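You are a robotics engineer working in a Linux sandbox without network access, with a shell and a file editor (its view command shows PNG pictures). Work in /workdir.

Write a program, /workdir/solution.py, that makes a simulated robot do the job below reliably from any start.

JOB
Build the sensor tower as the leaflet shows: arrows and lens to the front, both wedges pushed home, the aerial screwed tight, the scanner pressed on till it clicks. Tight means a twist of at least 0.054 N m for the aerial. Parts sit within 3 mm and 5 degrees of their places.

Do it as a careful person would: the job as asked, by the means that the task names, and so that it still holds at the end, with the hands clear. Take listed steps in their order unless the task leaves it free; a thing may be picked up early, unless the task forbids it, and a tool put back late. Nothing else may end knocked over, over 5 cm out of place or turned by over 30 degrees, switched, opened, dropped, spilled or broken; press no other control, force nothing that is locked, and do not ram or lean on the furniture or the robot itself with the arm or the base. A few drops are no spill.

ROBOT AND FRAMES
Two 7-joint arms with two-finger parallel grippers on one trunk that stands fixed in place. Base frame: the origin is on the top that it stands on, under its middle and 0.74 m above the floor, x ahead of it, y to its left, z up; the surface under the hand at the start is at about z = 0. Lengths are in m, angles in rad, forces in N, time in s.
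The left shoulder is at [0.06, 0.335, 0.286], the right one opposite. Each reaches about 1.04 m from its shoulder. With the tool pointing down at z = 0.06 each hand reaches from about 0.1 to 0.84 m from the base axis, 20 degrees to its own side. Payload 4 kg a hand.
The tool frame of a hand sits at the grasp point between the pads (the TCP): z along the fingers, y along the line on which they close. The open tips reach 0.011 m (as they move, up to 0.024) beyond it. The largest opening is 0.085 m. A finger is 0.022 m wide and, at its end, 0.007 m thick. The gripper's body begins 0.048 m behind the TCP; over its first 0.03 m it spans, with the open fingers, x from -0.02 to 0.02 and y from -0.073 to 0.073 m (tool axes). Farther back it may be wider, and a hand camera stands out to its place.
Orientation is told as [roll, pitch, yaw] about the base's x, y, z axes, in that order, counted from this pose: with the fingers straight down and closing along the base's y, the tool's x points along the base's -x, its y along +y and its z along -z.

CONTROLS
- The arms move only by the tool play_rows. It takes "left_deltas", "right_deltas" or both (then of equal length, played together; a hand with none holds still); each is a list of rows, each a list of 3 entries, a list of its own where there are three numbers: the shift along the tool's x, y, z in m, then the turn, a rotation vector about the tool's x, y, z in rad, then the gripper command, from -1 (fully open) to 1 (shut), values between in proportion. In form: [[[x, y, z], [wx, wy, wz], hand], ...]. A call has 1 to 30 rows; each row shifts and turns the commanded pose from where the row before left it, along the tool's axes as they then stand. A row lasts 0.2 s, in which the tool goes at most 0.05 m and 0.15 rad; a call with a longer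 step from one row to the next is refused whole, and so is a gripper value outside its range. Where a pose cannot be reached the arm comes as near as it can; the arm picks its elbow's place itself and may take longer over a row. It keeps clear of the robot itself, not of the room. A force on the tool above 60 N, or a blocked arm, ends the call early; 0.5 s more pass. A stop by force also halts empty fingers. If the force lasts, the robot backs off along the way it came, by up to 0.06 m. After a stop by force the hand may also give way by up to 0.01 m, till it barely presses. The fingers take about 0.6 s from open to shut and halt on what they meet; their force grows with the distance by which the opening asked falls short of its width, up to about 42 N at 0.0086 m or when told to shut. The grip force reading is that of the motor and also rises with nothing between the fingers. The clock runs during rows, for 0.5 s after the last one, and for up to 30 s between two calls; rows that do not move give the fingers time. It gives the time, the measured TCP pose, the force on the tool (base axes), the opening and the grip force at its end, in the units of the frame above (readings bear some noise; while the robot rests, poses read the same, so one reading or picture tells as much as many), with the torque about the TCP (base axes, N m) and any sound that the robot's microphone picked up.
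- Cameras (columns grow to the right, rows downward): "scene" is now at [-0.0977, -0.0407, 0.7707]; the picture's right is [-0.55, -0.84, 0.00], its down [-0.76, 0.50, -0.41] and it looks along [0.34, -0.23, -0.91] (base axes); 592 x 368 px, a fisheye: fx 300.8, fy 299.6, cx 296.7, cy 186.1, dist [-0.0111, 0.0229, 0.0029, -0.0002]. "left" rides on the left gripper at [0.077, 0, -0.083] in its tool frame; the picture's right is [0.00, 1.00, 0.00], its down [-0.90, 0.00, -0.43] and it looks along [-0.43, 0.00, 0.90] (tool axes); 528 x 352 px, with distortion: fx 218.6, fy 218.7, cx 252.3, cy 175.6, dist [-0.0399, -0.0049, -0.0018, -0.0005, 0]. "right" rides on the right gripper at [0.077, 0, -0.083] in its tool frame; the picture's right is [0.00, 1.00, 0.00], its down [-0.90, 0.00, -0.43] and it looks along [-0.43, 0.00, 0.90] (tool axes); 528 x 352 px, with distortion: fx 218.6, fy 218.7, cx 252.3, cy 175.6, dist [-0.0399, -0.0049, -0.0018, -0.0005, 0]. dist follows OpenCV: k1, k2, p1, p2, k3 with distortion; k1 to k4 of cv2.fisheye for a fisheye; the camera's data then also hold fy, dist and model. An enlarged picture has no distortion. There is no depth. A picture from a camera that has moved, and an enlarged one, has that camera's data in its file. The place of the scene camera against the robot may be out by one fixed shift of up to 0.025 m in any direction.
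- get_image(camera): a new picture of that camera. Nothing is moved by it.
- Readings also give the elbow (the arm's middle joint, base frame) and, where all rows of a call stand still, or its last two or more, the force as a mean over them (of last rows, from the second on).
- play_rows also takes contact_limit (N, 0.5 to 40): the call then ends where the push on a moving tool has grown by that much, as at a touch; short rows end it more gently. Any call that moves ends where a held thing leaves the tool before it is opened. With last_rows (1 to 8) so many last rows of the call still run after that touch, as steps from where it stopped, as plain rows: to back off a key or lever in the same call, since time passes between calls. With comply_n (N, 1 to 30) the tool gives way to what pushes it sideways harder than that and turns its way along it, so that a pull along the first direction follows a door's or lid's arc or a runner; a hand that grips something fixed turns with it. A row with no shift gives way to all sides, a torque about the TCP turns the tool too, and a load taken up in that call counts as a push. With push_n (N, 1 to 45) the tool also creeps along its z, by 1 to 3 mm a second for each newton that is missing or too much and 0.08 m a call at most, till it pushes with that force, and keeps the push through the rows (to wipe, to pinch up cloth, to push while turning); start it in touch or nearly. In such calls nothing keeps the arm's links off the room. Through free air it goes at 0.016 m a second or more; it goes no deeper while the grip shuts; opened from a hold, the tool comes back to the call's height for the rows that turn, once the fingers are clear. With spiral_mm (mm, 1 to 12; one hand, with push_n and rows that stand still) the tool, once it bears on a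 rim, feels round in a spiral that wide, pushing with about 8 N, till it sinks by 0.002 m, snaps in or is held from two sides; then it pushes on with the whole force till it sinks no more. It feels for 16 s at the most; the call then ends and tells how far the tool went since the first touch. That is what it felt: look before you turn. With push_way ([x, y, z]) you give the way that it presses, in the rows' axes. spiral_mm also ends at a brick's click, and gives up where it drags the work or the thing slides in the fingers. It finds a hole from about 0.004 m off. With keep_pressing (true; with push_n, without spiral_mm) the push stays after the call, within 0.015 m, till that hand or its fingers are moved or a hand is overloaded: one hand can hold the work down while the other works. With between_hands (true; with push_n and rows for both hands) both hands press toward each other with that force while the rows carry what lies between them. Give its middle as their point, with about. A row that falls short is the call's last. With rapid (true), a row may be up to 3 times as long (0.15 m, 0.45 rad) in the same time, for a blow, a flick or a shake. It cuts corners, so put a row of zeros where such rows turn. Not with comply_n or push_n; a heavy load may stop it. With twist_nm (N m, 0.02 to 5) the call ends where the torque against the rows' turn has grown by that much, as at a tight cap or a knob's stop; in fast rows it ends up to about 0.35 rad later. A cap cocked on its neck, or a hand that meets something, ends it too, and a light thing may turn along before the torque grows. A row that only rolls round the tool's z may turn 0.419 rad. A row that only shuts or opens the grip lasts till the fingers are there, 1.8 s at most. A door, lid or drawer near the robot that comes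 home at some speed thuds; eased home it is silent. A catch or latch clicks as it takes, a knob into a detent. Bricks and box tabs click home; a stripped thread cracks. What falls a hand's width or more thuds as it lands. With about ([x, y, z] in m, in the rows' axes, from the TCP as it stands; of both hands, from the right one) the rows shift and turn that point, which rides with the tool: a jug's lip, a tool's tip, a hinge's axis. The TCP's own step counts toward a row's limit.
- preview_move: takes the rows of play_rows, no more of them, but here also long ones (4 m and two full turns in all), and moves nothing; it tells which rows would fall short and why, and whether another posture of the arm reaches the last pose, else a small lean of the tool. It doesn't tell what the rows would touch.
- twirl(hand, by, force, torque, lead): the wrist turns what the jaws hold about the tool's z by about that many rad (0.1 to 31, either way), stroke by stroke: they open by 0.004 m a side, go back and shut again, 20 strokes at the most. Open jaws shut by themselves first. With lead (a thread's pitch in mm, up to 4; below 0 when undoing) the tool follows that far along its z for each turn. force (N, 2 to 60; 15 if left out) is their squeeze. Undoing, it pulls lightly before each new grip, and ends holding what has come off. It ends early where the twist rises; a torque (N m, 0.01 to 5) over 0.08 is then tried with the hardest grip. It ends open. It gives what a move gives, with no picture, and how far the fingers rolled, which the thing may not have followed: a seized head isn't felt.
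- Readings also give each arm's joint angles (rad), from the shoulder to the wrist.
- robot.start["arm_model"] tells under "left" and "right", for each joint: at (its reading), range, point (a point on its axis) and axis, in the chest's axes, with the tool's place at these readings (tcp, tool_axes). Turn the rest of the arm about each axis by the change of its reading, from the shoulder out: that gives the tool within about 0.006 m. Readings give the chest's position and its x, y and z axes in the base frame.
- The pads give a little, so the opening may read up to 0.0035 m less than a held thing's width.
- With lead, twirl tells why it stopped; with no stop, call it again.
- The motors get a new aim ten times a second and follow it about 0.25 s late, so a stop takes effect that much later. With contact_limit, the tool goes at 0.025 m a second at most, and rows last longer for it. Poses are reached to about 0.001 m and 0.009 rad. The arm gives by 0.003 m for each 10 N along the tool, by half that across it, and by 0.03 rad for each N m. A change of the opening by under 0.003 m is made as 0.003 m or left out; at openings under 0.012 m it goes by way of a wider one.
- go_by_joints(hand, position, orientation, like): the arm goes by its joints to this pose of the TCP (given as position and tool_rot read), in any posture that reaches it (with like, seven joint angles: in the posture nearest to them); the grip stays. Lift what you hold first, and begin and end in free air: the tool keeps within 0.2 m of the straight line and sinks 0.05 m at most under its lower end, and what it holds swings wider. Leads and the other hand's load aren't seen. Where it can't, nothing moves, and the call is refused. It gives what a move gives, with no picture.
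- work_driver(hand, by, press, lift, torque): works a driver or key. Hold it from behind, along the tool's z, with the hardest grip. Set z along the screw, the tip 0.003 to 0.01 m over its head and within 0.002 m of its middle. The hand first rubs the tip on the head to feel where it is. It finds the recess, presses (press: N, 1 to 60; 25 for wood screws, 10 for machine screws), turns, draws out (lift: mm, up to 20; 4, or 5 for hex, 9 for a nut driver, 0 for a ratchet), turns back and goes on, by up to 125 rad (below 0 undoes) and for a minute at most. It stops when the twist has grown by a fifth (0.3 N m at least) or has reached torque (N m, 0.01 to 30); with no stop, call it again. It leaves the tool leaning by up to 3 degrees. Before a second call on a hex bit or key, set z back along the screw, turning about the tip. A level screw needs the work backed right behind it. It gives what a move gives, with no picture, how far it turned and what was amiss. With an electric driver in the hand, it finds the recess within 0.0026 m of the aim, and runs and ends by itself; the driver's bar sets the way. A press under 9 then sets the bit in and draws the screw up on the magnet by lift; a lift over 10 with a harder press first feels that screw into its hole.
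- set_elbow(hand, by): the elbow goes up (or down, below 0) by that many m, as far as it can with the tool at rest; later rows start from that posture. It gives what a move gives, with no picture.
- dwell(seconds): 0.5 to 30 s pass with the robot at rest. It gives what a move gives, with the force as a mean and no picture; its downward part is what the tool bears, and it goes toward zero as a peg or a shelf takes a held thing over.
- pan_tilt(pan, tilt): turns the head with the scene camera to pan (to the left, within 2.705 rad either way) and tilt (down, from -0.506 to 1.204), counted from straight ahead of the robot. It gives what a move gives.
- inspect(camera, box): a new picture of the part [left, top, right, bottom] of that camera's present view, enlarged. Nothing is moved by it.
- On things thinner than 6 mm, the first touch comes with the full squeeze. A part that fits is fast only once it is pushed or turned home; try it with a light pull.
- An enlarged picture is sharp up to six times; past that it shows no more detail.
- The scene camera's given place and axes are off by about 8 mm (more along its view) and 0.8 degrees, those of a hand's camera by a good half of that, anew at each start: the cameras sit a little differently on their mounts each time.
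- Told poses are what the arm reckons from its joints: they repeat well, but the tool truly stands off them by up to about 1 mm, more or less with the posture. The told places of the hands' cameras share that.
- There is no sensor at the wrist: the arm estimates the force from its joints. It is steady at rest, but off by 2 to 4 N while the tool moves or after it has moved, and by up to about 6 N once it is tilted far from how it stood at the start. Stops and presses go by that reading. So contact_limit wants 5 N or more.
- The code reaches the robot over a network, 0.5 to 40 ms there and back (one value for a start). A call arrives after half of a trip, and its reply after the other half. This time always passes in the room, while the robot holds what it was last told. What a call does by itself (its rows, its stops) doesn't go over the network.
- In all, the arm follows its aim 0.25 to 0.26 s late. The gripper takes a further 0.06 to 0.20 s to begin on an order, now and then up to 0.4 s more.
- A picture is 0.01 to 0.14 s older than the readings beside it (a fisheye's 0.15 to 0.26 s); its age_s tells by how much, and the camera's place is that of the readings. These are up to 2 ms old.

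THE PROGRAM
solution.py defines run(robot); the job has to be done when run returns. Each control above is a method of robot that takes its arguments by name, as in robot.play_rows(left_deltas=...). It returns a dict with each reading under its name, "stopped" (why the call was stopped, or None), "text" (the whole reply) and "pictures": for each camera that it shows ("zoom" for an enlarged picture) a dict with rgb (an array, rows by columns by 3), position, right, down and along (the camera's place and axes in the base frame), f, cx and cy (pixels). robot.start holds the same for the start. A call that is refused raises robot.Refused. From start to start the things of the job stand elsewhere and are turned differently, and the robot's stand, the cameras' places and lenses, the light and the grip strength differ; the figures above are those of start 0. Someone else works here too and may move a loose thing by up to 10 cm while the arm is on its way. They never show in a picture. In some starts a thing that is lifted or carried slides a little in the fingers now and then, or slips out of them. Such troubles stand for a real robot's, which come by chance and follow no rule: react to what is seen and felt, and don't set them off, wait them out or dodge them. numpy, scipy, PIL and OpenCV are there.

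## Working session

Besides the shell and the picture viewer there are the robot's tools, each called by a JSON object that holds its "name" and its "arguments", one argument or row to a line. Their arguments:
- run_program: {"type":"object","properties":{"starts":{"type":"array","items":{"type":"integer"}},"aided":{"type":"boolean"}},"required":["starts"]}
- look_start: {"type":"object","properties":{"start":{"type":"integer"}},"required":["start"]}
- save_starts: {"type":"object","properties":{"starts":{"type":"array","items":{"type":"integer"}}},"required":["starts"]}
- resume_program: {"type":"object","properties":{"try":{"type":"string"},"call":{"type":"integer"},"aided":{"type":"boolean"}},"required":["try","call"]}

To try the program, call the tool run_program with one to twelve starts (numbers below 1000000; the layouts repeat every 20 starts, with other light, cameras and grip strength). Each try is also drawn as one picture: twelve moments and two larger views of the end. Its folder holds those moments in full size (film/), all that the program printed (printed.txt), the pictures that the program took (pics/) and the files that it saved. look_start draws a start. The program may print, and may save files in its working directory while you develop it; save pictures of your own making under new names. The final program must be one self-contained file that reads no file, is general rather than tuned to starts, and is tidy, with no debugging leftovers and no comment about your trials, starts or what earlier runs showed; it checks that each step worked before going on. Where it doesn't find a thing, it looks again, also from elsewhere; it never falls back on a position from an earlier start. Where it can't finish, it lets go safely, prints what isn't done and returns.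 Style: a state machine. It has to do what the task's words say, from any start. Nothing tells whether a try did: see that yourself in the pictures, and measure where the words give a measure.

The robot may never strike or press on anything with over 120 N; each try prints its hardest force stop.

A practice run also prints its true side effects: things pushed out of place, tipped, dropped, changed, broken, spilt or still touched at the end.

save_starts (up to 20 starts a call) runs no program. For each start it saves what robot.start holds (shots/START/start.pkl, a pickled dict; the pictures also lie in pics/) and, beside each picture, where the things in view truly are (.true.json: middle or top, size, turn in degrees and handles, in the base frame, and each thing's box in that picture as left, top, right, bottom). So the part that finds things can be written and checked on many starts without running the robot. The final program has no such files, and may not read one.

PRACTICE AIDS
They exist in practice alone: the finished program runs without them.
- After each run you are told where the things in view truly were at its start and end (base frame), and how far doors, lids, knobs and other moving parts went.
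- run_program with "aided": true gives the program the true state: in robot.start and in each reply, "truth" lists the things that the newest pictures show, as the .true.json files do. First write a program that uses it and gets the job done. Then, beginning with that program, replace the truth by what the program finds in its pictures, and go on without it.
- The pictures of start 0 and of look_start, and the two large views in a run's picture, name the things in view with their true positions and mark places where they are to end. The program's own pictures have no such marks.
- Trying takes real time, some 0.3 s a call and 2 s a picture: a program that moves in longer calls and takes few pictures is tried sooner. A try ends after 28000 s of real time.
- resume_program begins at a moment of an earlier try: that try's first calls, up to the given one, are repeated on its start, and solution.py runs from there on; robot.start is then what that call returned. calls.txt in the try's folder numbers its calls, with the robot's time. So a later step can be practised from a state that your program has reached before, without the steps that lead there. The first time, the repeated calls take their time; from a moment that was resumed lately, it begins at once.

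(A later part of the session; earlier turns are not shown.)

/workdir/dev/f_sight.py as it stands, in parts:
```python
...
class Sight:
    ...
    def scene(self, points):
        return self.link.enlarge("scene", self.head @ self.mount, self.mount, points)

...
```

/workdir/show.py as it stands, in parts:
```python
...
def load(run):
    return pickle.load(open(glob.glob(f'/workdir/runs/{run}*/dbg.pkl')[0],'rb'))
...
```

```bash
cd /workdir; ls pics start0 start0/pics runs/012_start0 runs/018_start0 | head -100; tail -50 runs/012_start0/notes.txt; cat runs/012_start0/calls.txt | tail -5
```

```text
pics:

runs/012_start0:
calls.txt
dbg.pkl
film
film.png
notes.txt
pics
printed.txt
solution.py

runs/018_start0:
calls.txt
dbg.pkl
film
film.png
notes.txt
pics
printed.txt
solution.py

start0:
pics

start0/pics:
000_left.json
000_left.png
000_right.json
000_right.png
000_scene.json
000_scene.png
      #194 t=338.9 play_rows right 1  p=[229.6 -54.6 125.1] F=[1.2, 2.1, 1.7] gap=0.0392 gf=0.2   
      error [-0.18 -0.2  -0.07  0.03 -0.09 -0.08]
      #195 t=342.4 play_rows right 15 {'contact_limit': 12} p=[229.1 -54.8 195.5] F=[0.5, 1.8, -0.8] gap=0.0392 gf=0.0   
      error [-0.44  0.45 -0.47  0.14 -0.09 -0.08]
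      #196 view right f=258
   built 1.72 0.9 0.78 [ 0.1  -0.13 -0.18 -0.33 -0.24 -0.06]
== choose roof call 196 t=342.4
== approach left wedge call 196 t=342.4
      #197 t=348.4 go_by_joints right   p=[ 467.6 -328.6  693.1] F=[-2.8, 3.3, 3.1] gap=0.0392 gf=0.1   
      #198 t=349.3 play_rows left 1  p=[467.3 328.8 692.9] F=[-1.6, 1.2, -1.3] gap=0.0289 gf=0.0   
      error [-0.46 -0.27 -0.09  0.17 -0.03  0.09]
      #199 t=354.1 go_by_joints left   p=[ 286.  -327.8  101.8] F=[-1.6, -1.2, -1.5] gap=0.0289 gf=0.0   
      #200 view left f=618
   round [(1.98), (1.1)] [0.15 0.   0.  ]
   loose 1.98 [ 0.06 -0.6  -0.26  0.01  0.02  0.75] [ 293.8 -313.4   -0.3    0.     0.  -118.4]
== grasp left wedge call 200 t=354.1
      #201 t=355.1 play_rows left 1  p=[ 285.7 -327.8  100.8] F=[-2.4, 0.2, -0.9] gap=0.0289 gf=0.1   
      error [-0.    0.27  0.57 -0.13  0.13 -0.04]
      #202 t=359.4 play_rows left 19 {'contact_limit': 7} p=[ 285.9 -327.6   31.6] F=[-1.4, -0.3, 0.2] gap=0.0289 gf=0.1   
      error [-0.25  0.2  -0.23 -0.13  0.13 -0.04]
      #203 view left f=383
   loose 1.89 [-0.5   0.16  0.1   0.02 -0.02  0.04] [ 294.2 -313.    -0.2    0.    -0.  -118.4]
      #204 t=360.1 play_rows left 1  p=[ 285.9 -327.8   32. ] F=[-1.5, -0.3, 0.4] gap=0.0289 gf=0.0   
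      error [ 0.44  0.27 -0.53 -0.15  0.11 -0.  ]
      #205 t=361.2 play_rows left 1  p=[ 285.9 -327.8   31.9] F=[-1.3, -0.4, 0.4] gap=0.0129 gf=41.6   
      error [ 0.44  0.27 -0.43 -0.15  0.11 -0.  ]
      #206 t=363.9 play_rows left 11 {'contact_limit': 15} p=[ 286.4 -327.2   71.8] F=[-0.7, -0.2, -0.7] gap=0.0129 gf=41.9   
      error [-0.33  0.11 -0.33 -0.03  0.17 -0.  ]
== carry left wedge call 206 t=363.9
      #207 t=370.0 go_by_joints left   p=[320.  -49.2 171.1] F=[-0.8, 0.5, -1.1] gap=0.0129 gf=41.6   
== lower left wedge call 207 t=370.0
      #208 view left f=635
   slides 0.8 [ 1.32  0.55 -1.43 -0.09  0.07 -0.31] [(0.59), (0.67), (0.8), (0.81), (0.63), (0.58), (0.8), (0.79), (0.52), (0.56), (0.6), (0.62), (0.55), (0.51), (0.56), (0.7), (0.58), (0.6), (0.57), (0.56)]
   held 0.81 [-1.16  0.41  0.21 -0.06  2.71 -0.  ]
      #209 view left f=524
   tower 1.85 [ 0.23  0.47  0.92 -0.07 -0.21 -0.15]
   mates 0.94 [-0.12  0.11 -0.09  0.01  0.01 -0.2 ]
      #210 t=371.7 play_rows left 4  p=[321.7 -49.6 170.7] F=[-0.3, -0.4, -1.0] gap=0.0129 gf=42.0   
      error [ 0.26 -0.33  0.3   0.07 -0.12 -0.02]
      #211 t=373.8 play_rows left 8 {'contact_limit': 7} p=[321.1 -49.6 131.6] F=[-0.9, -0.6, -0.7] gap=0.0129 gf=42.2   
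      error [-0.33 -0.36  0.45  0.07 -0.12 -0.02]
== insert left wedge call 211 t=373.8
      #212 view left f=642
   slides 0.96 [-0.57  0.65  0.55  0.03  0.07 -0.09] [(0.86), (0.94), (0.96), (0.96), (0.78), (0.82), (0.97), (0.96), (0.77), (0.72), (0.77), (0.84), (0.61), (0.5), (0.58), (0.76), (0.61), (0.54), (0.56), (0.6)]
   held 0.97 [-0.62  0.65  0.65  0.03  0.01 -0.1 ]
      #213 view left f=407
   tower 1.75 [ 0.4  -0.29 -0.09 -0.06  0.01 -0.04]
   mates 0.96 [ 0.01  0.28  0.   -0.07 -0.01 -0.31]
      #214 t=374.9 play_rows left 1  p=[321.2 -49.9 132.4] F=[-0.2, -0.3, 0.2] gap=0.0129 gf=41.8   
      error [-0.36  0.38  0.27 -0.04  0.01 -0.26]
210 371.7 s play_rows
211 373.8 s play_rows
212 373.8 s inspect
213 374.1 s inspect
214 374.9 s play_rows
```

View /workdir/start0/pics/000_scene.png

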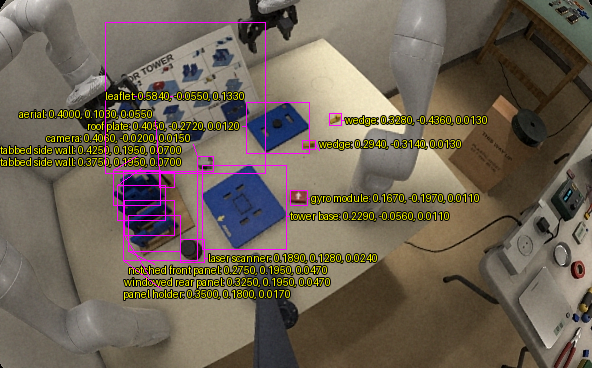

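```bash
cd /workdir; for r in 016 017 018; do echo == $r; ls runs/${r}_start0/pics; cat runs/${r}_start0/notes.txt | cut -c1-250 | head -70; done
```

```text
== 016
266_zoom.json
266_zoom.png
267_zoom.json
267_zoom.png
270_zoom.json
270_zoom.png
274_zoom.json
274_zoom.png
277_zoom.json
277_zoom.png
282_zoom.json
282_zoom.png
285_zoom.json
285_zoom.png
      #229 view scene f=1636
      #230 t=386.6 play_rows left 1  p=[288.8 -50.6 131.5] F=[2.0, 2.0, -0.4] gap=0.0204 gf=0.0   
      error [-0.7  -0.03  0.3   0.11  0.11 -0.  ]
      #231 t=390.1 play_rows left 15 {'contact_limit': 12} p=[288.3 -51.5 202. ] F=[0.2, 0.2, -2.8] gap=0.0204 gf=0.1   
      error [-1.24  0.84 -0.2   0.    0.    0.06]
      #232 view left f=375
   built 1.73 0.99 0.83 [ 0.14 -0.43  1.8  -0.12 -0.1   0.  ]
      #233 t=391.2 play_rows left 1  p=[288.3 -51.5 201.9] F=[0.2, 0.2, -2.8] gap=0.0385 gf=0.2   
      error [-1.24  0.84 -0.1   0.    0.    0.  ]
      #234 t=396.4 go_by_joints left   p=[280.5 -52.5 184.9] F=[-1.2, 0.0, -2.2] gap=0.0385 gf=0.0   
      #235 view left f=333
   built 1.75 1.0 0.66 [-0.13 -0.96  1.52  0.55 -0.29 -0.03]
      #236 t=397.3 play_rows left 1  p=[280.9 -51.6 185.9] F=[-1.5, -1.1, -0.4] gap=0.0385 gf=0.1   
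      error [-0.04 -0.62 -0.15  0.09 -0.28  0.21]
      #237 t=401.2 play_rows left 17 {'contact_limit': 7} p=[280.1 -51.4 136.3] F=[-0.3, 0.2, -0.1] gap=0.0385 gf=0.1   
      error [-0.28  0.29 -0.55 -0.03  0.12  0.26]
      #238 view left f=483
      #239 t=402.1 play_rows left 1  p=[280.1 -51.4 136.2] F=[-0.3, 0.2, 0.0] gap=0.0303 gf=0.1   
      error [-0.28  0.29 -0.45 -0.03  0.12  0.26]
      #240 t=403.3 play_rows left 1  p=[280.1 -51.4 136.2] F=[-0.3, 0.2, -0.1] gap=0.0278 gf=0.0   
      error [-0.28  0.29 -0.45 -0.03  0.12  0.26]
      #241 t=404.5 play_rows left 1  p=[280.2 -51.4 136.2] F=[0.3, 0.0, -0.3] gap=0.0266 gf=7.3   
      error [-0.27  0.19 -0.45 -0.03  0.12  0.15]
      #242 t=410.0 play_rows left 1  p=[280.3 -51.4 136.3] F=[0.2, 0.0, 0.0] gap=0.0263 gf=41.6   
      error [-0.27  0.09 -0.55  0.09  0.12  0.03]
      #243 view left f=485
      #244 t=410.9 play_rows left 1  p=[280.3 -51.4 136.2] F=[-0.4, 0.0, -0.3] gap=0.0385 gf=0.0   
      error [-0.27  0.09 -0.45  0.09  0.12  0.03]
      #245 t=413.9 play_rows left 12 {'contact_limit': 7} p=[280. -52. 197.] F=[-0.4, -0.1, -1.4] gap=0.0385 gf=0.0   
      error [ 0.31  0.27 -1.25  0.09  0.12  0.03]
      #246 view left f=356
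   built 1.71 1.0 0.7 [ 0.1  -0.7   1.34  0.33 -0.06  0.12]
== 017
287_zoom.json
287_zoom.png
288_zoom.json
288_zoom.png
294_zoom.json
294_zoom.png
296_zoom.json
296_zoom.png
298_zoom.json
298_zoom.png
300_zoom.json
300_zoom.png
304_zoom.json
304_zoom.png
      #247 view left f=359
   built 1.7 1.0 0.67 [ 0.07 -0.7   1.32  0.29 -0.26  0.17]
      #248 t=414.9 play_rows left 1  p=[280.  -51.8 196.9] F=[-0.4, -0.2, -1.5] gap=0.0226 gf=0.0   
      error [-0.   0.   0.1  0.   0.   0. ]
      #249 t=420.1 go_by_joints left   p=[291.8 -51.5 182.2] F=[-1.4, -0.2, -0.9] gap=0.0226 gf=0.0   
      #250 t=424.0 play_rows left 17 {'contact_limit': 7} p=[292.2 -50.9 132.8] F=[-1.0, 1.5, -0.4] gap=0.0226 gf=0.1   
      error [ 0.3  -0.21 -0.92 -0.11  0.04  0.3 ]
      #251 t=424.9 play_rows left 1  p=[292.2 -50.8 132.8] F=[-0.9, 1.2, 0.0] gap=0.0129 gf=41.8   
      error [ 0.3  -0.31 -0.92 -0.11  0.04  0.3 ]
      #252 t=426.2 play_rows left 4  p=[295.2 -51.  132.7] F=[-1.6, 0.7, -1.5] gap=0.0129 gf=41.6   
      error [ 0.29  0.05 -0.81 -0.11  0.04  0.18]
      #253 view left f=397
      #254 t=427.5 play_rows left 4  p=[298.2 -50.9 132.6] F=[-0.7, 0.6, -0.4] gap=0.0129 gf=41.7   
      error [ 0.29  0.11 -0.71 -0.11  0.04  0.18]
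      #255 view left f=407
      #256 t=428.9 play_rows left 4  p=[301.2 -51.  132.6] F=[0.2, 1.8, -0.6] gap=0.0129 gf=41.5   
      error [ 0.28  0.37 -0.71 -0.11  0.04  0.18]
      #257 view left f=416
      #258 t=430.0 play_rows left 3  p=[303.9 -50.1 132.6] F=[-1.2, 0.6, 1.9] gap=0.0129 gf=41.6   
      error [ 0.02 -0.38 -0.7  -0.11  0.04  0.18]
      #259 view left f=425
      #260 t=430.9 play_rows left 1  p=[303.9 -50.1 132.6] F=[-1.3, 0.7, 1.7] gap=0.0226 gf=0.0   
      error [ 0.02 -0.38 -0.7  -0.11  0.04  0.18]
      #261 t=433.4 play_rows left 10  p=[304.  -50.1 183.4] F=[-1.7, -0.9, -1.7] gap=0.0226 gf=0.0   
      error [ 0.19 -0.37 -1.5  -0.17  0.04  0.18]
      #262 view left f=474
== 018
267_zoom.json
267_zoom.png
269_zoom.json
269_zoom.png
271_zoom.json
271_zoom.png
273_zoom.json
273_zoom.png
275_zoom.json
275_zoom.png
278_zoom.json
278_zoom.png
      #247 t=386.8 play_rows left 3  p=[291.2 -50.6 131.4] F=[-1.0, 2.6, 0.4] gap=0.0129 gf=41.9   
      error [-1.2   0.11  0.21  0.   -0.11  0.06]
      #248 view left f=381
      #249 t=387.9 play_rows left 3  p=[294.7 -50.8 131.4] F=[-0.1, -0.1, -0.5] gap=0.0129 gf=42.0   
      error [-0.71  0.51  0.21  0.   -0.23  0.06]
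      #250 view left f=393
      #251 t=389.0 play_rows left 3  p=[296.8 -50.9 131.4] F=[-0.4, -0.3, -0.7] gap=0.0129 gf=41.8   
      error [-1.62  0.73  0.22  0.   -0.11  0.06]
      #252 view left f=399
      #253 t=390.1 play_rows left 3  p=[300.2 -50.6 131.5] F=[-0.3, 0.1, -0.5] gap=0.0129 gf=41.9   
      error [-1.21  0.62  0.12  0.   -0.23  0.06]
      #254 view left f=410
      #255 t=391.1 play_rows left 1  p=[300.1 -50.5 131.4] F=[-0.2, 0.0, -0.7] gap=0.0226 gf=0.1   
      error [-1.31  0.52  0.22  0.   -0.23  0.06]
      #256 t=393.6 play_rows left 10  p=[299.9 -50.2 181.3] F=[-0.5, -0.4, 0.2] gap=0.0226 gf=0.1   
      error [-1.49  0.21  0.32  0.   -0.11  0.06]
      #257 view left f=466
```

View /workdir/runs/016_start0/pics/266_zoom.png

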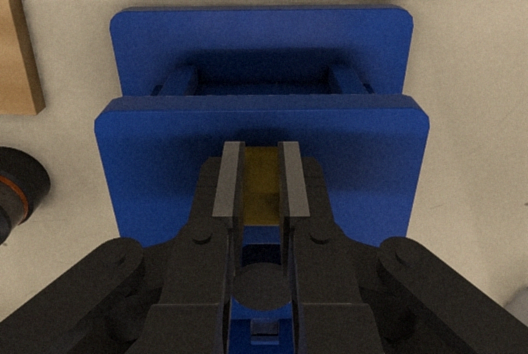

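```bash
cd /workdir; ls -la runs/002_start1/pics runs/003_start1/pics runs/004_start1/pics | head -120; cat runs/016_start0/printed.txt | tail -30
```

```text
runs/002_start1/pics:
total 856
drwxr-xr-x 2 agent agent   4096 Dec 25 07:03 .
drwxr-xr-x 3 agent agent   4096 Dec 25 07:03 ..
-rw-r--r-- 1 agent agent    278 Jan  1  1970 000_left.json
-rw-r--r-- 1 agent agent 230033 Jan  1  1970 000_left.png
-rw-r--r-- 1 agent agent    272 Jan  1  1970 000_right.json
-rw-r--r-- 1 agent agent 285450 Jan  1  1970 000_right.png
-rw-r--r-- 1 agent agent    273 Jan  1  1970 000_scene.json
-rw-r--r-- 1 agent agent 335112 Jan  1  1970 000_scene.png

runs/003_start1/pics:
total 4744
drwxr-xr-x 2 agent agent   4096 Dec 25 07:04 .
drwxr-xr-x 4 agent agent   4096 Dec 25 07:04 ..
-rw-r--r-- 1 agent agent    278 Jan  1  1970 000_left.json
-rw-r--r-- 1 agent agent 215117 Jan  1  1970 000_left.png
-rw-r--r-- 1 agent agent    272 Jan  1  1970 000_right.json
-rw-r--r-- 1 agent agent 292823 Jan  1  1970 000_right.png
-rw-r--r-- 1 agent agent    273 Jan  1  1970 000_scene.json
-rw-r--r-- 1 agent agent 327699 Jan  1  1970 000_scene.png
-rw-r--r-- 1 agent agent    272 Jan  1  1970 003_scene.json
-rw-r--r-- 1 agent agent 327231 Jan  1  1970 003_scene.png
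-rw-r--r-- 1 agent agent    195 Jan  1  1970 004_zoom.json
-rw-r--r-- 1 agent agent 523747 Jan  1  1970 004_zoom.png
-rw-r--r-- 1 agent agent    196 Jan  1  1970 005_zoom.json
-rw-r--r-- 1 agent agent 515935 Jan  1  1970 005_zoom.png
-rw-r--r-- 1 agent agent    195 Jan  1  1970 006_zoom.json
-rw-r--r-- 1 agent agent 503299 Jan  1  1970 006_zoom.png
-rw-r--r-- 1 agent agent    196 Jan  1  1970 007_zoom.json
-rw-r--r-- 1 agent agent 535281 Jan  1  1970 007_zoom.png
-rw-r--r-- 1 agent agent    195 Jan  1  1970 008_zoom.json
-rw-r--r-- 1 agent agent 517732 Jan  1  1970 008_zoom.png
-rw-r--r-- 1 agent agent    196 Jan  1  1970 009_zoom.json
-rw-r--r-- 1 agent agent 516357 Jan  1  1970 009_zoom.png
-rw-r--r-- 1 agent agent    195 Jan  1  1970 010_zoom.json
-rw-r--r-- 1 agent agent 509011 Jan  1  1970 010_zoom.png

runs/004_start1/pics:
total 4788
drwxr-xr-x 2 agent agent   4096 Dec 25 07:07 .
drwxr-xr-x 4 agent agent   4096 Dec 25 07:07 ..
-rw-r--r-- 1 agent agent    278 Jan  1  1970 000_left.json
-rw-r--r-- 1 agent agent 215117 Jan  1  1970 000_left.png
-rw-r--r-- 1 agent agent    272 Jan  1  1970 000_right.json
-rw-r--r-- 1 agent agent 292823 Jan  1  1970 000_right.png
-rw-r--r-- 1 agent agent    273 Jan  1  1970 000_scene.json
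-rw-r--r-- 1 agent agent 327699 Jan  1  1970 000_scene.png
-rw-r--r-- 1 agent agent    189 Jan  1  1970 003_zoom.json
-rw-r--r-- 1 agent agent 285418 Jan  1  1970 003_zoom.png
-rw-r--r-- 1 agent agent    272 Jan  1  1970 004_right.json
-rw-r--r-- 1 agent agent 287745 Jan  1  1970 004_right.png
-rw-r--r-- 1 agent agent    195 Jan  1  1970 007_zoom.json
-rw-r--r-- 1 agent agent 280908 Jan  1  1970 007_zoom.png
-rw-r--r-- 1 agent agent    190 Jan  1  1970 009_zoom.json
-rw-r--r-- 1 agent agent 279655 Jan  1  1970 009_zoom.png
-rw-r--r-- 1 agent agent    198 Jan  1  1970 011_zoom.json
-rw-r--r-- 1 agent agent 284605 Jan  1  1970 011_zoom.png
-rw-r--r-- 1 agent agent    198 Jan  1  1970 012_zoom.json
-rw-r--r-- 1 agent agent 279468 Jan  1  1970 012_zoom.png
-rw-r--r-- 1 agent agent    192 Jan  1  1970 015_zoom.json
-rw-r--r-- 1 agent agent 273541 Jan  1  1970 015_zoom.png
-rw-r--r-- 1 agent agent    198 Jan  1  1970 017_zoom.json
-rw-r--r-- 1 agent agent 273202 Jan  1  1970 017_zoom.png
-rw-r--r-- 1 agent agent    195 Jan  1  1970 020_zoom.json
-rw-r--r-- 1 agent agent 274652 Jan  1  1970 020_zoom.png
-rw-r--r-- 1 agent agent    202 Jan  1  1970 024_zoom.json
-rw-r--r-- 1 agent agent 275570 Jan  1  1970 024_zoom.png
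-rw-r--r-- 1 agent agent    194 Jan  1  1970 029_zoom.json
-rw-r--r-- 1 agent agent 198593 Jan  1  1970 029_zoom.png
-rw-r--r-- 1 agent agent    189 Jan  1  1970 031_zoom.json
-rw-r--r-- 1 agent agent 196907 Jan  1  1970 031_zoom.png
-rw-r--r-- 1 agent agent    199 Jan  1  1970 034_zoom.json
-rw-r--r-- 1 agent agent 198916 Jan  1  1970 034_zoom.png
-rw-r--r-- 1 agent agent    198 Jan  1  1970 035_zoom.json
-rw-r--r-- 1 agent agent 178029 Jan  1  1970 035_zoom.png
-rw-r--r-- 1 agent agent    200 Jan  1  1970 037_zoom.json
-rw-r--r-- 1 agent agent 185064 Jan  1  1970 037_zoom.png
-rw-r--r-- 1 agent agent    199 Jan  1  1970 038_zoom.json
-rw-r--r-- 1 agent agent 180440 Jan  1  1970 038_zoom.png
```

```bash
cd /workdir; python - <<'E'
import cv2,numpy as np
a=[cv2.imread(f'runs/016_start0/pics/{n}_zoom.png') for n in (267,270,274,277,282,285)]
print([x.shape for x in a])
b=cv2.resize(a[0],None,fx=1.6,fy=1.6,interpolation=cv2.INTER_CUBIC)
cv2.imwrite('m.png',b)
ims=[cv2.imread(f'runs/003_start1/pics/{n:03d}_zoom.png') for n in range(4,11)]
print([x.shape for x in ims])
E
```

```text
[(592, 592, 3), (354, 528, 3), (354, 528, 3), (354, 528, 3), (354, 528, 3), (354, 528, 3)]
[(592, 592, 3), (592, 592, 3), (592, 592, 3), (592, 592, 3), (592, 592, 3), (592, 592, 3), (592, 592, 3)]
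```

View /workdir/m.png

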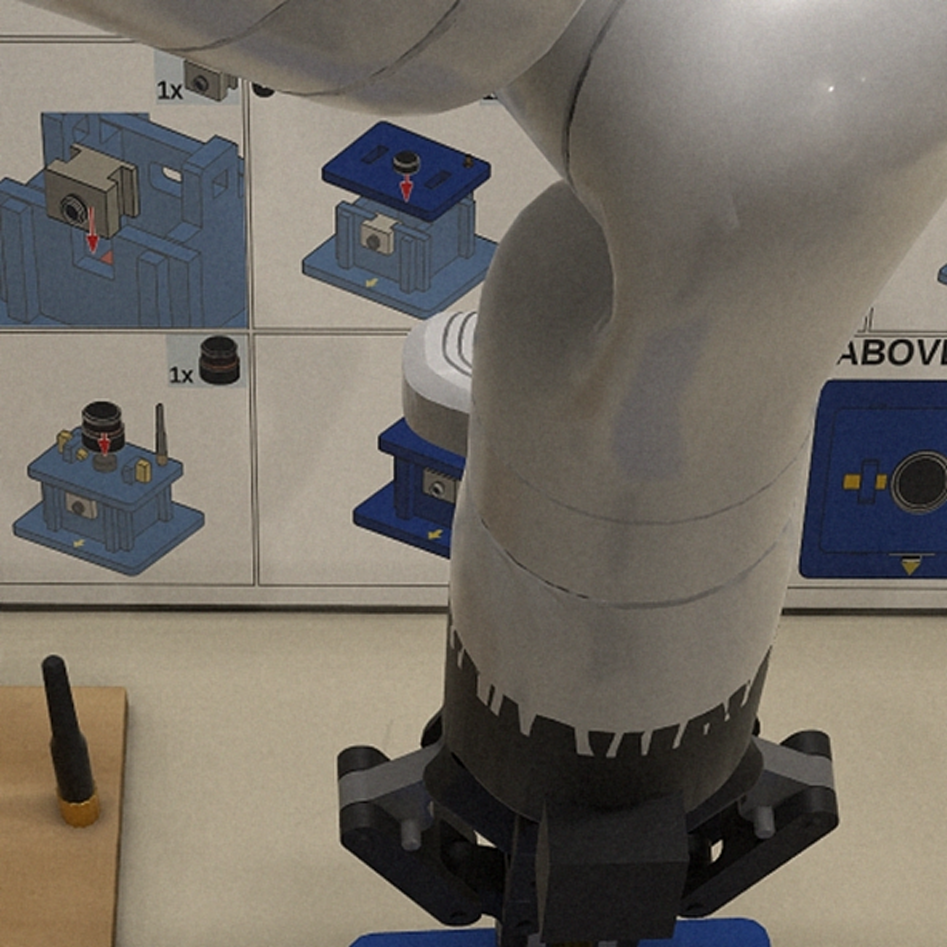

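```bash
cd /workdir; python - <<'E'
import cv2,numpy as np
ims=[cv2.imread(f'runs/003_start1/pics/{n:03d}_zoom.png') for n in range(4,11)]
ims+=[ims[0]*0]
cv2.imwrite('m.png',cv2.resize(np.vstack([np.hstack(ims[:4]),np.hstack(ims[4:])]),None,fx=.75,fy=.75,interpolation=cv2.INTER_AREA))
E
```

```text
(no output)
```

View /workdir/m.png

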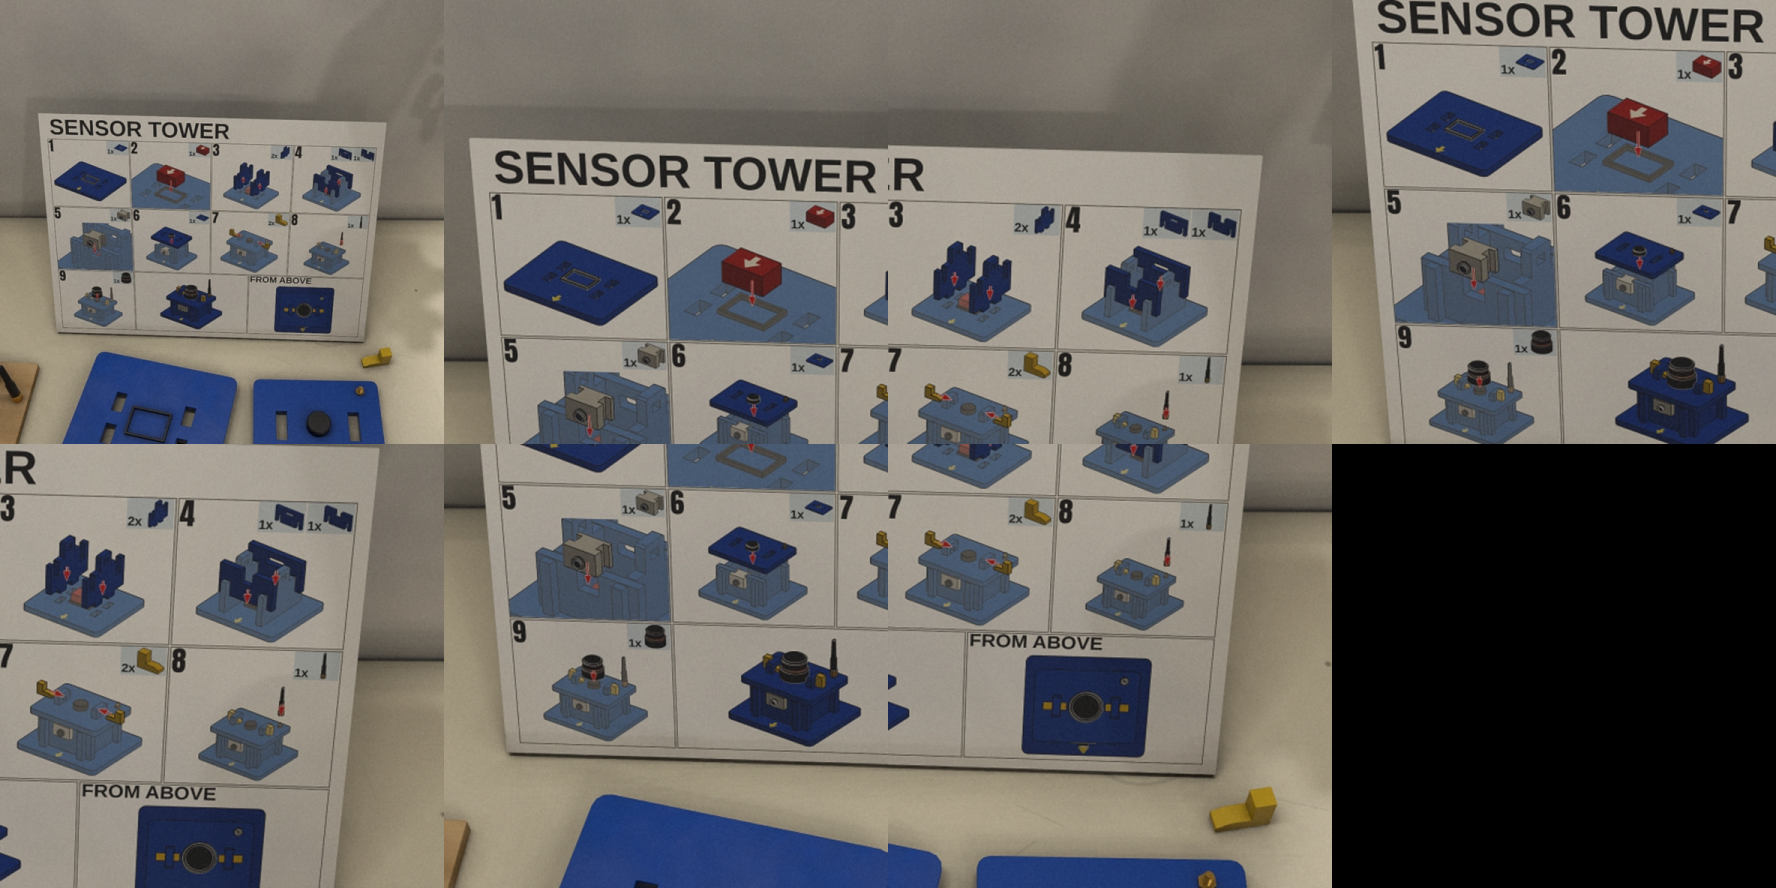

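```bash
cd /workdir; ls shots/0 shots/0/pics; python - <<'E'
import json,glob,collections
d=collections.defaultdict(list)
for f in glob.glob('shots/*/pics/*scene.true.json'):
    j=json.load(open(f))
    for t in (j if isinstance(j,list) else j.get('things',j)):
        d[t['name']].append(t)
for k,v in d.items(): print(k,v[0], sorted(set(x.get('middle',x.get('top'))[2] for x in v)))
E
grep -n "built\|held\|== release" runs/012_start0/notes.txt runs/012_start2/notes.txt | cut -c1-150
```

```text
shots/0:
pics
start.pkl

shots/0/pics:
000_left.json
000_left.png
000_left.true.json
000_right.json
000_right.png
000_right.true.json
000_scene.json
000_scene.png
000_scene.true.json
runs/012_start0/notes.txt:91:   held 0.9 [ 0.17  0.73  2.09 -0.12 -1.72 -0.03]
runs/012_start0/notes.txt:100:   held 0.93 [-0.22  0.02 -0.09 -0.03  0.08 -0.2 ]
runs/012_start0/notes.txt:108:== release gyro module call 55 t=114.0
runs/012_start0/notes.txt:114:   built 1.59 1.0 0.3 [-0.23 -1.07  1.29 -1.01  0.72 -0.14]
runs/012_start0/notes.txt:141:   held 0.9 [ 0.38  0.26  0.11  0.1  -0.07 -0.14]
runs/012_start0/notes.txt:151:   held 0.87 [ 0.05  0.15  0.06  0.14 -0.01 -0.12]
runs/012_start0/notes.txt:159:== release left wall call 77 t=145.4
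runs/012_start0/notes.txt:165:   built 1.84 0.93 1.0 [-0.39  0.3   0.57  0.14  0.34 -0.13]
runs/012_start0/notes.txt:192:   held 0.92 [ 0.01  0.57 -0.29 -0.06  0.13  0.19]
runs/012_start0/notes.txt:201:   held 0.93 [ 0.16 -0.25 -0.07  0.05 -0.43  0.06]
runs/012_start0/notes.txt:209:== release right wall call 99 t=188.9
runs/012_start0/notes.txt:215:   built 1.81 0.97 1.0 [ 0.31  0.31  0.    0.24 -0.14 -0.03]
runs/012_start0/notes.txt:242:   held 0.94 [-0.46  0.34 -0.16  0.    0.01 -0.07]
runs/012_start0/notes.txt:252:   held 0.9 [ 0.28 -0.2  -0.14 -0.   -0.03  0.16]
runs/012_start0/notes.txt:263:== release rear panel call 122 t=224.6
runs/012_start0/notes.txt:269:   built 1.81 0.98 1.0 [ 0.09  0.06 -0.34 -0.1   0.25  0.14]
runs/012_start0/notes.txt:296:   held 0.93 [-0.38 -0.01 -0.18 -0.01  0.87 -0.05]
runs/012_start0/notes.txt:306:   held 0.91 [ 0.47 -0.   -0.37 -0.02 -0.79  0.02]
runs/012_start0/notes.txt:317:== release front panel call 145 t=261.9
runs/012_start0/notes.txt:323:   built 1.81 0.98 1.0 [-0.19  0.39 -0.7   0.25  0.39 -0.1 ]
runs/012_start0/notes.txt:352:   held 0.78 [ 0.04 -0.01 -0.08 -0.12 -0.55 -0.1 ]
runs/012_start0/notes.txt:363:   held 0.83 [-0.97  0.34 -0.5  -0.17  1.78  0.04]
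runs/012_start0/notes.txt:373:   held 0.73 [ 0.95 -0.32  3.02  0.04 -2.49 -0.05]
runs/012_start0/notes.txt:377:== release camera call 170 t=296.0
runs/012_start0/notes.txt:383:   built 1.71 0.97 0.67 [-0.13  0.95  0.44  0.87  0.81 -0.9 ]
runs/012_start0/notes.txt:411:   held 0.92 [-0.26  0.15  0.43  0.11 -0.09 -0.28]
runs/012_start0/notes.txt:421:   held 0.9 [ 0.17 -0.19  0.17  0.08 -0.   -0.01]
runs/012_start0/notes.txt:429:== release roof call 193 t=337.9
runs/012_start0/notes.txt:435:   built 1.72 0.9 0.78 [ 0.1  -0.13 -0.18 -0.33 -0.24 -0.06]
runs/012_start0/notes.txt:463:   held 0.81 [-1.16  0.41  0.21 -0.06  2.71 -0.  ]
runs/012_start0/notes.txt:474:   held 0.97 [-0.62  0.65  0.65  0.03  0.01 -0.1 ]
runs/012_start2/notes.txt:92:   held 0.84 [ 1.32 -0.12 -0.8  -0.07 -0.33  0.61]
runs/012_start2/notes.txt:101:   held 0.91 [-0.07 -0.19 -0.34 -0.05 -0.24  0.17]
runs/012_start2/notes.txt:109:== release gyro module call 56 t=111.4
runs/012_start2/notes.txt:115:   built 1.52 0.99 0.19 [-0.83  0.11  1.62  0.03  0.38  0.46]
runs/012_start2/notes.txt:143:   held 0.91 [-0.29 -0.26  0.85 -0.05  0.11 -0.06]
runs/012_start2/notes.txt:152:   held 0.91 [ 0.17 -0.16 -0.78  0.   -0.01 -0.02]
runs/012_start2/notes.txt:160:== release left wall call 78 t=144.0
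runs/012_start2/notes.txt:166:   built 1.8 0.95 1.0 [-0.84  0.65  0.76  0.38  0.49  0.03]
runs/012_start2/notes.txt:194:   held 0.9 [ 0.03 -0.43  0.08  0.05  0.06 -0.18]
runs/012_start2/notes.txt:204:   held 0.89 [ 0.15 -0.12  0.17  0.02  0.09 -0.07]
runs/012_start2/notes.txt:212:== release right wall call 100 t=179.7
runs/012_start2/notes.txt:218:   built 1.78 0.94 1.0 [-0.4   0.41  0.66  0.18  0.31  0.15]
runs/012_start2/notes.txt:245:   held 0.94 [-0.19 -0.25 -0.43 -0.    0.05 -0.32]
runs/012_start2/notes.txt:255:   held 0.94 [ 0.17 -0.29  0.28 -0.    0.03 -0.  ]
runs/012_start2/notes.txt:266:== release rear panel call 123 t=215.6
runs/012_start2/notes.txt:272:   built 1.81 0.99 1.0 [ 0.6   0.13 -0.01 -0.15 -0.14 -0.01]
runs/012_start2/notes.txt:301:   held 0.92 [-0.87 -0.62  2.32 -0.02  1.42 -0.23]
runs/012_start2/notes.txt:312:   held 0.9 [-0.26  0.13 -0.63  0.03  0.56 -0.1 ]
runs/012_start2/notes.txt:323:== release front panel call 147 t=261.6
runs/012_start2/notes.txt:329:   built 1.79 0.91 1.0 [-0.16 -0.05 -0.05  0.08  0.2  -0.24]
runs/012_start2/notes.txt:358:   held 0.8 [-1.34 -0.46  0.37 -0.1   2.33 -0.33]
runs/012_start2/notes.txt:369:   held 0.85 [-0.17  0.11 -0.5  -0.13  0.11 -0.  ]
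runs/012_start2/notes.txt:377:== release camera call 170 t=300.0
runs/012_start2/notes.txt:383:   built 1.75 0.97 0.67 [ 0.3   0.02  0.84  0.43  0.41 -0.61]
runs/012_start2/notes.txt:411:   held 0.84 [-0.42 -0.53 -0.16  0.14 -0.08 -0.04]
runs/012_start2/notes.txt:422:   held 0.88 [-0.05  0.1  -0.01  0.02 -0.12  0.05]
runs/012_start2/notes.txt:430:== release roof call 192 t=331.8
runs/012_start2/notes.txt:436:   built 1.73 0.9 0.82 [-0.13 -0.08  0.34  0.04 -0.11 -0.11]
runs/012_start2/notes.txt:464:   held 0.9 [-3.45  0.1   2.07  0.05  4.67 -0.19]
runs/012_start2/notes.txt:475:   held 0.89 [-0.53  0.15 -0.09  0.07  0.12 -0.18]Traceback (most recent call last):
  File "<stdin>", line 7, in <module>
  File "<stdin>", line 7, in <genexpr>
TypeError: 'NoneType' object is not subscriptable
```

```bash
cd /workdir; cat shots/0/pics/000_scene.true.json | python -c "
import json,sys
j=json.load(sys.stdin)
for t in j: print(t)
"; cat runs/012_start0/printed.txt | tail; grep -n "p=\[" runs/012_start0/notes.txt | grep -B1 -A1 "contact_limit': 10" | cut -c1-220; grep -n "advanced\|pressed" runs/012_start[023]/notes.txt | cut -c1-120
```

```text
time_s
things
insert: to do
calls 214 cpu 24
103:      #54 t=110.7 play_rows left 1  p=[229.2 -56.2  61.2] F=[-0.3, 1.1, -1.6] gap=0.044 gf=41.9   
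105:      #55 t=114.0 play_rows left 14 {'contact_limit': 10} p=[229.  -55.5  50.2] F=[-0.5, 0.4, 3.3] gap=0.044 gf=42.1   
109:      #56 t=115.3 play_rows left 1  p=[229.  -55.4  50.2] F=[-1.0, -0.3, -1.4] gap=0.0529 gf=0.0   
--
154:      #76 t=141.3 play_rows left 1  p=[274.1 -51.9 139.6] F=[-1.4, 1.6, -1.0] gap=0.0129 gf=41.5   
156:      #77 t=145.4 play_rows left 18 {'contact_limit': 10} p=[274.4 -52.4 122.3] F=[-2.9, -0.8, 3.7] gap=0.0129 gf=41.6   
160:      #78 t=146.8 play_rows left 1  p=[274.4 -52.3 122.3] F=[-2.4, -1.8, -0.6] gap=0.02 gf=0.1   
--
204:      #98 t=184.8 play_rows left 1  p=[185.  -56.6 139.5] F=[-2.3, 0.2, -2.5] gap=0.0129 gf=41.8   
206:      #99 t=188.9 play_rows left 18 {'contact_limit': 10} p=[185.  -56.7 122.9] F=[-2.6, 0.5, 4.5] gap=0.0129 gf=41.3   
210:      #100 t=190.2 play_rows left 1  p=[185.  -56.6 122.8] F=[-1.9, 0.3, -0.4] gap=0.02 gf=0.1   
--
256:      #120 t=216.0 play_rows left 1  p=[230.9 -99.3 157.9] F=[0.0, 1.4, -0.9] gap=0.0126 gf=42.0   
258:      #121 t=222.5 play_rows left 30 {'contact_limit': 10} p=[230.8 -99.1  88.2] F=[0.1, -0.1, -2.1] gap=0.0126 gf=41.7   
260:      #122 t=224.6 play_rows left 8 {'contact_limit': 10} p=[231.1 -99.3  83.8] F=[-0.5, 1.7, 3.0] gap=0.0126 gf=42.0   
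264:      #123 t=226.3 play_rows left 1  p=[231.1 -99.2  83.7] F=[-0.4, 0.9, -1.2] gap=0.0211 gf=0.1   
--
310:      #143 t=253.3 play_rows left 3  p=[226.2  -8.9 141.6] F=[-0.4, 0.5, -1.0] gap=0.0129 gf=41.7   
312:      #144 t=259.8 play_rows left 30 {'contact_limit': 10} p=[226.4  -9.8  73.1] F=[0.5, 1.2, -2.7] gap=0.0129 gf=42.4   
314:      #145 t=261.9 play_rows left 8 {'contact_limit': 10} p=[226.6  -9.7  66.9] F=[-0.4, 1.5, 5.2] gap=0.0129 gf=41.3   
318:      #146 t=263.3 play_rows left 1  p=[226.5  -9.7  66.9] F=[-1.0, 0.8, 0.4] gap=0.0207 gf=0.1   
--
367:      #167 t=291.2 play_rows left 6  p=[225.7  -6.2 136.2] F=[-0.8, 0.0, -1.4] gap=0.0307 gf=41.1   
369:      #168 t=296.0 play_rows left 24 {'contact_limit': 10} p=[225.3  -6.6 104.3] F=[-1.1, 1.8, 1.3] gap=0.0307 gf=42.1 ['stopped in row 22 (left hand): the force on the tool changed by as much as was asked; the comma
378:      #171 t=297.5 play_rows left 1  p=[225.3  -6.7 104.2] F=[-1.1, 1.6, 0.7] gap=0.0396 gf=0.1   
--
425:      #192 t=332.3 play_rows right 1  p=[229.2 -54.8 164.6] F=[0.5, 1.4, -1.2] gap=0.03 gf=42.2   
427:      #193 t=337.9 play_rows right 25 {'contact_limit': 10} p=[229.6 -54.7 125.1] F=[1.1, 1.9, -0.6] gap=0.03 gf=41.7 ['stopped in row 25 (right hand): the force on the tool changed by as much as was asked; the comma
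430:      #194 t=338.9 play_rows right 1  p=[229.6 -54.6 125.1] F=[1.2, 2.1, 1.7] gap=0.0392 gf=0.2   
runs/012_start0/notes.txt:107:   advanced -0.7 [ 0.01 -0.46 -0.66 -0.07  0.16  0.13]
runs/012_start0/notes.txt:158:   advanced -0.5 [ 0.4   0.08 -0.53 -0.11 -0.06 -0.05]
runs/012_start0/notes.txt:208:   advanced -0.2 [-0.25  0.3  -0.23  0.09  0.36 -0.08]
runs/012_start0/notes.txt:262:   advanced 0.4 [0.24 0.32 0.38 0.15 0.06 0.14]
runs/012_start0/notes.txt:316:   advanced -0.3 [-0.15  0.38 -0.28  0.22  0.06 -0.1 ]
runs/012_start0/notes.txt:370:   advanced 3.7 [ 0.17  0.27  3.66 -0.12  0.13 -0.09]
runs/012_start0/notes.txt:428:   advanced 0.8 [ 0.02 -0.23  0.79 -0.09 -0.05  0.08]
runs/012_start2/notes.txt:108:   advanced 0.2 [ 0.13  0.24  0.16  0.11 -0.31 -0.06]
runs/012_start2/notes.txt:159:   advanced -0.2 [-0.1  -0.11 -0.15  0.11  0.08  0.06]
runs/012_start2/notes.txt:211:   advanced -0.6 [ 0.35  0.25 -0.56 -0.06  0.19  0.28]
runs/012_start2/notes.txt:265:   advanced 0.3 [ 0.26  0.27  0.29 -0.03  0.09  0.01]
runs/012_start2/notes.txt:322:   advanced -0.8 [ 1.27  0.07 -0.85  0.24  0.51 -0.11]
runs/012_start2/notes.txt:376:   advanced 0.9 [-0.45  0.3   0.88  0.07 -0.    0.06]
runs/012_start2/notes.txt:429:   advanced 1.4 [-0.23 -0.45  1.39  0.18 -0.01 -0.16]
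runs/012_start3/notes.txt:108:   advanced 0.1 [ 0.11  0.57  0.07 -0.08 -0.06 -0.13]
runs/012_start3/notes.txt:159:   advanced 6.9 [ 0.01  0.42  6.86  0.07  0.12 -0.19]
runs/012_start3/notes.txt:167:   pressed 4.7 [ 6.7   0.19  4.66 -0.11 -3.83 -0.1 ]
runs/012_start3/notes.txt:169:   pressed -8.4 [ 1.9   1.52 -8.38  0.46 -1.94  0.14]
runs/012_start3/notes.txt:170:   advanced -8.4 [ 1.9   1.52 -8.38  0.46 -1.94  0.14]
runs/012_start3/notes.txt:220:   advanced -0.7 [-0.52  0.33 -0.66 -0.21  0.05  0.16]
runs/012_start3/notes.txt:273:   advanced 0.1 [ 0.45 -0.36  0.06 -0.11 -0.14 -0.25]
runs/012_start3/notes.txt:327:   advanced 35.8 [-0.46  0.24 35.85  0.25  0.67  0.37]
runs/012_start3/notes.txt:336:   pressed 34.2 [ 2.44  0.01 34.24 -0.07  0.56 -0.1 ]
runs/012_start3/notes.txt:338:   pressed 28.6 [-0.01 -0.29 28.6   0.67 -2.31 -0.35]
runs/012_start3/notes.txt:340:   advanced 28.5 [-0.41 -0.44 28.51  0.56 -2.42 -0.36]
runs/012_start3/notes.txt:348:   pressed 28.0 [ 0.79  0.1  27.99  0.59 -1.82 -0.25]
runs/012_start3/notes.txt:350:   pressed -2.3 [-1.09  0.38 -2.32  0.6   2.76 -0.9 ]
runs/012_start3/notes.txt:353:   advanced -2.3 [-1.19  0.38 -2.32  0.6   2.76 -0.9 ]
runs/012_start3/notes.txt:406:   advanced 1.3 [-0.28 -0.33  1.27  0.06 -0.06  0.08]
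runs/012_start3/notes.txt:458:   advanced 0.8 [ 0.29  0.44  0.77 -0.04 -0.2  -0.07]
```

```bash
cd /workdir; cat shots/0/pics/000_scene.true.json | python -c "
import json,sys
j=json.load(sys.stdin)
for t in j['things']: print(t)
"
```

```text
{'name': 'tower base', 'centre': [0.229, -0.056, 0.011], 'size': [0.19, 0.17, 0.022], 'yaw': -177.0, 'tilt': 0, 'foot_top_z': [0.0, 0.022], 'box': [202, 165, 286, 249]}
{'name': 'gyro module', 'centre': [0.167, -0.197, 0.011], 'size': [0.044, 0.03, 0.022], 'yaw': 52.0, 'tilt': 0, 'foot_top_z': [0.0, 0.022], 'box': [290, 190, 307, 205]}
{'name': 'tabbed side wall', 'centre': [0.375, 0.195, 0.07], 'size': [0.128, 0.013, 0.117], 'yaw': -90.0, 'tilt': 0, 'foot_top_z': [0.012, 0.129], 'box': [117, 185, 165, 220]}
{'name': 'tabbed side wall', 'centre': [0.425, 0.195, 0.07], 'size': [0.128, 0.013, 0.117], 'yaw': -90.0, 'tilt': 0, 'foot_top_z': [0.012, 0.129], 'box': [113, 170, 160, 205]}
{'name': 'notched front panel', 'centre': [0.275, 0.195, 0.047], 'size': [0.128, 0.013, 0.07], 'yaw': -90.0, 'tilt': 0, 'foot_top_z': [0.012, 0.082], 'box': [128, 215, 180, 251]}
{'name': 'windowed rear panel', 'centre': [0.325, 0.195, 0.047], 'size': [0.128, 0.013, 0.07], 'yaw': -90.0, 'tilt': 0, 'foot_top_z': [0.012, 0.082], 'box': [124, 200, 174, 235]}
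{'name': 'camera', 'centre': [0.406, -0.02, 0.015], 'size': [0.04, 0.036, 0.029], 'yaw': -122.0, 'tilt': 0, 'foot_top_z': [0.0, 0.029], 'box': [197, 156, 213, 171]}
{'name': 'roof plate', 'centre': [0.405, -0.272, 0.012], 'size': [0.16, 0.124, 0.025], 'yaw': -88.0, 'tilt': 0, 'foot_top_z': [0.0, 0.025], 'box': [246, 102, 309, 153]}
{'name': 'wedge', 'centre': [0.294, -0.314, 0.013], 'size': [0.036, 0.013, 0.026], 'yaw': -118.0, 'tilt': 0, 'foot_top_z': [0.0, 0.026], 'box': [302, 140, 315, 149]}
{'name': 'wedge', 'centre': [0.328, -0.436, 0.013], 'size': [0.036, 0.013, 0.026], 'yaw': -97.0, 'tilt': 0, 'foot_top_z': [0.0, 0.026], 'box': [329, 113, 341, 125]}
{'name': 'laser scanner', 'centre': [0.189, 0.128, 0.024], 'size': [0.054, 0.054, 0.047], 'yaw': -82.0, 'tilt': 0, 'foot_top_z': [0.0, 0.047], 'box': [180, 239, 204, 262]}
{'name': 'aerial', 'centre': [0.4, 0.103, 0.055], 'size': [0.014, 0.014, 0.085], 'yaw': -90.0, 'tilt': 0, 'foot_top_z': [0.012, 0.097], 'box': [159, 172, 174, 187]}
{'name': 'leaflet', 'centre': [0.584, -0.055, 0.133], 'size': [0.42, 0.193, 0.265], 'yaw': -90.0, 'tilt': 0, 'foot_top_z': [0.0, 0.265], 'box': [105, 22, 265, 173]}
{'name': 'panel holder', 'centre': [0.35, 0.18, 0.017], 'size': [0.18, 0.2, 0.034], 'yaw': -90.0, 'tilt': 0, 'foot_top_z': [0.0, 0.034], 'box': [123, 171, 197, 260]}
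```

```bash
cd /workdir; cat > solution.py <<'E'
def run(robot):
    seen = {}
    robot.play_rows(left_deltas=[[[0,0,-0.04],[0,0,0],-0.4]]*4)
    for cam in ("scene", "left"):
        r = robot.get_image(camera=cam)
        t = r["truth"]
        for x in (t["things"] if isinstance(t, dict) else t):
            seen[(x["name"], tuple(x["centre"]))] = x
    for x in seen.values():
        print(x["name"], x["centre"], x["foot_top_z"], x["yaw"], x["tilt"])
E
grep -n "" runs/016_start0/calls.txt | tail -3
```

```text
244:244 410.9 s play_rows
245:245 413.9 s play_rows
246:246 413.9 s inspect
```

{"name": "resume_program", "arguments": {
  "try": "016_start0",
  "call": 285,
  "aided": true
}}

```text
refused: call: 1 to 246 in that try
```

{"name": "resume_program", "arguments": {
  "try": "016_start0",
  "call": 246,
  "aided": true
}}

```text
start 0: the program ran to its end; ended at 415 s after 3 calls; force stops 0; side effects: none; picture: runs/019_start0/film.png
truly, at the start (base frame, m): tower base middle [0.229, -0.056, 0.011], turned -177.0 degrees; gyro module middle [0.167, -0.197, 0.011], turned 52.0 degrees; tabbed side wall middle [0.375, 0.195, 0.07], turned -90.0 degrees; tabbed side wall middle [0.425, 0.195, 0.07], turned -90.0 degrees; notched front panel middle [0.275, 0.195, 0.047], turned -90.0 degrees; windowed rear panel middle [0.325, 0.195, 0.047], turned -90.0 degrees; camera middle [0.406, -0.02, 0.015], turned -122.0 degrees; roof plate middle [0.405, -0.272, 0.012], turned -88.0 degrees; wedge middle [0.294, -0.314, 0.013], turned -118.0 degrees; wedge middle [0.328, -0.436, 0.013], turned -97.0 degrees; laser scanner middle [0.189, 0.128, 0.024], turned -82.0 degrees; aerial middle [0.4, 0.103, 0.055], turned -90.0 degrees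; leaflet middle [0.584, -0.055, 0.133], turned -90.0 degrees; panel holder middle [0.35, 0.18, 0.017], turned -90.0 degrees
truly, at the end (base frame, m): tower base middle [0.229, -0.055, 0.011], turned -177.0 degrees; tabbed side wall middle [0.184, -0.057, 0.063], turned -87.0 degrees; tabbed side wall middle [0.274, -0.052, 0.063], turned -87.0 degrees; roof plate middle [0.229, -0.055, 0.099], turned -177.0 degrees; wedge middle [0.276, -0.053, 0.112], turned 3.0 degrees; wedge middle [0.328, -0.436, 0.013], turned -97.0 degrees; laser scanner middle [0.189, 0.128, 0.024], turned -82.0 degrees; aerial middle [0.399, 0.103, 0.055], turned -90.0 degrees; leaflet middle [0.584, -0.055, 0.133], turned -90.0 degrees; panel holder middle [0.349, 0.18, 0.017], turned -90.0 degrees
tower base [0.229, -0.055, 0.011] [0.0, 0.022] -177.0 0
tabbed side wall [0.184, -0.057, 0.063] [0.005, 0.121] -87.0 0
tabbed side wall [0.274, -0.052, 0.063] [0.005, 0.121] -87.0 0
roof plate [0.229, -0.055, 0.099] [0.087, 0.111] -177.0 0
wedge [0.276, -0.053, 0.112] [0.099, 0.125] 3.0 0
wedge [0.328, -0.436, 0.013] [0.0, 0.026] -97.0 0
laser scanner [0.189, 0.128, 0.024] [0.0, 0.047] -82.0 0
aerial [0.399, 0.103, 0.055] [0.012, 0.097] -90.0 0
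leaflet [0.584, -0.055, 0.133] [0.0, 0.265] -90.0 0
panel holder [0.349, 0.18, 0.017] [0.0, 0.034] -90.0 0
```

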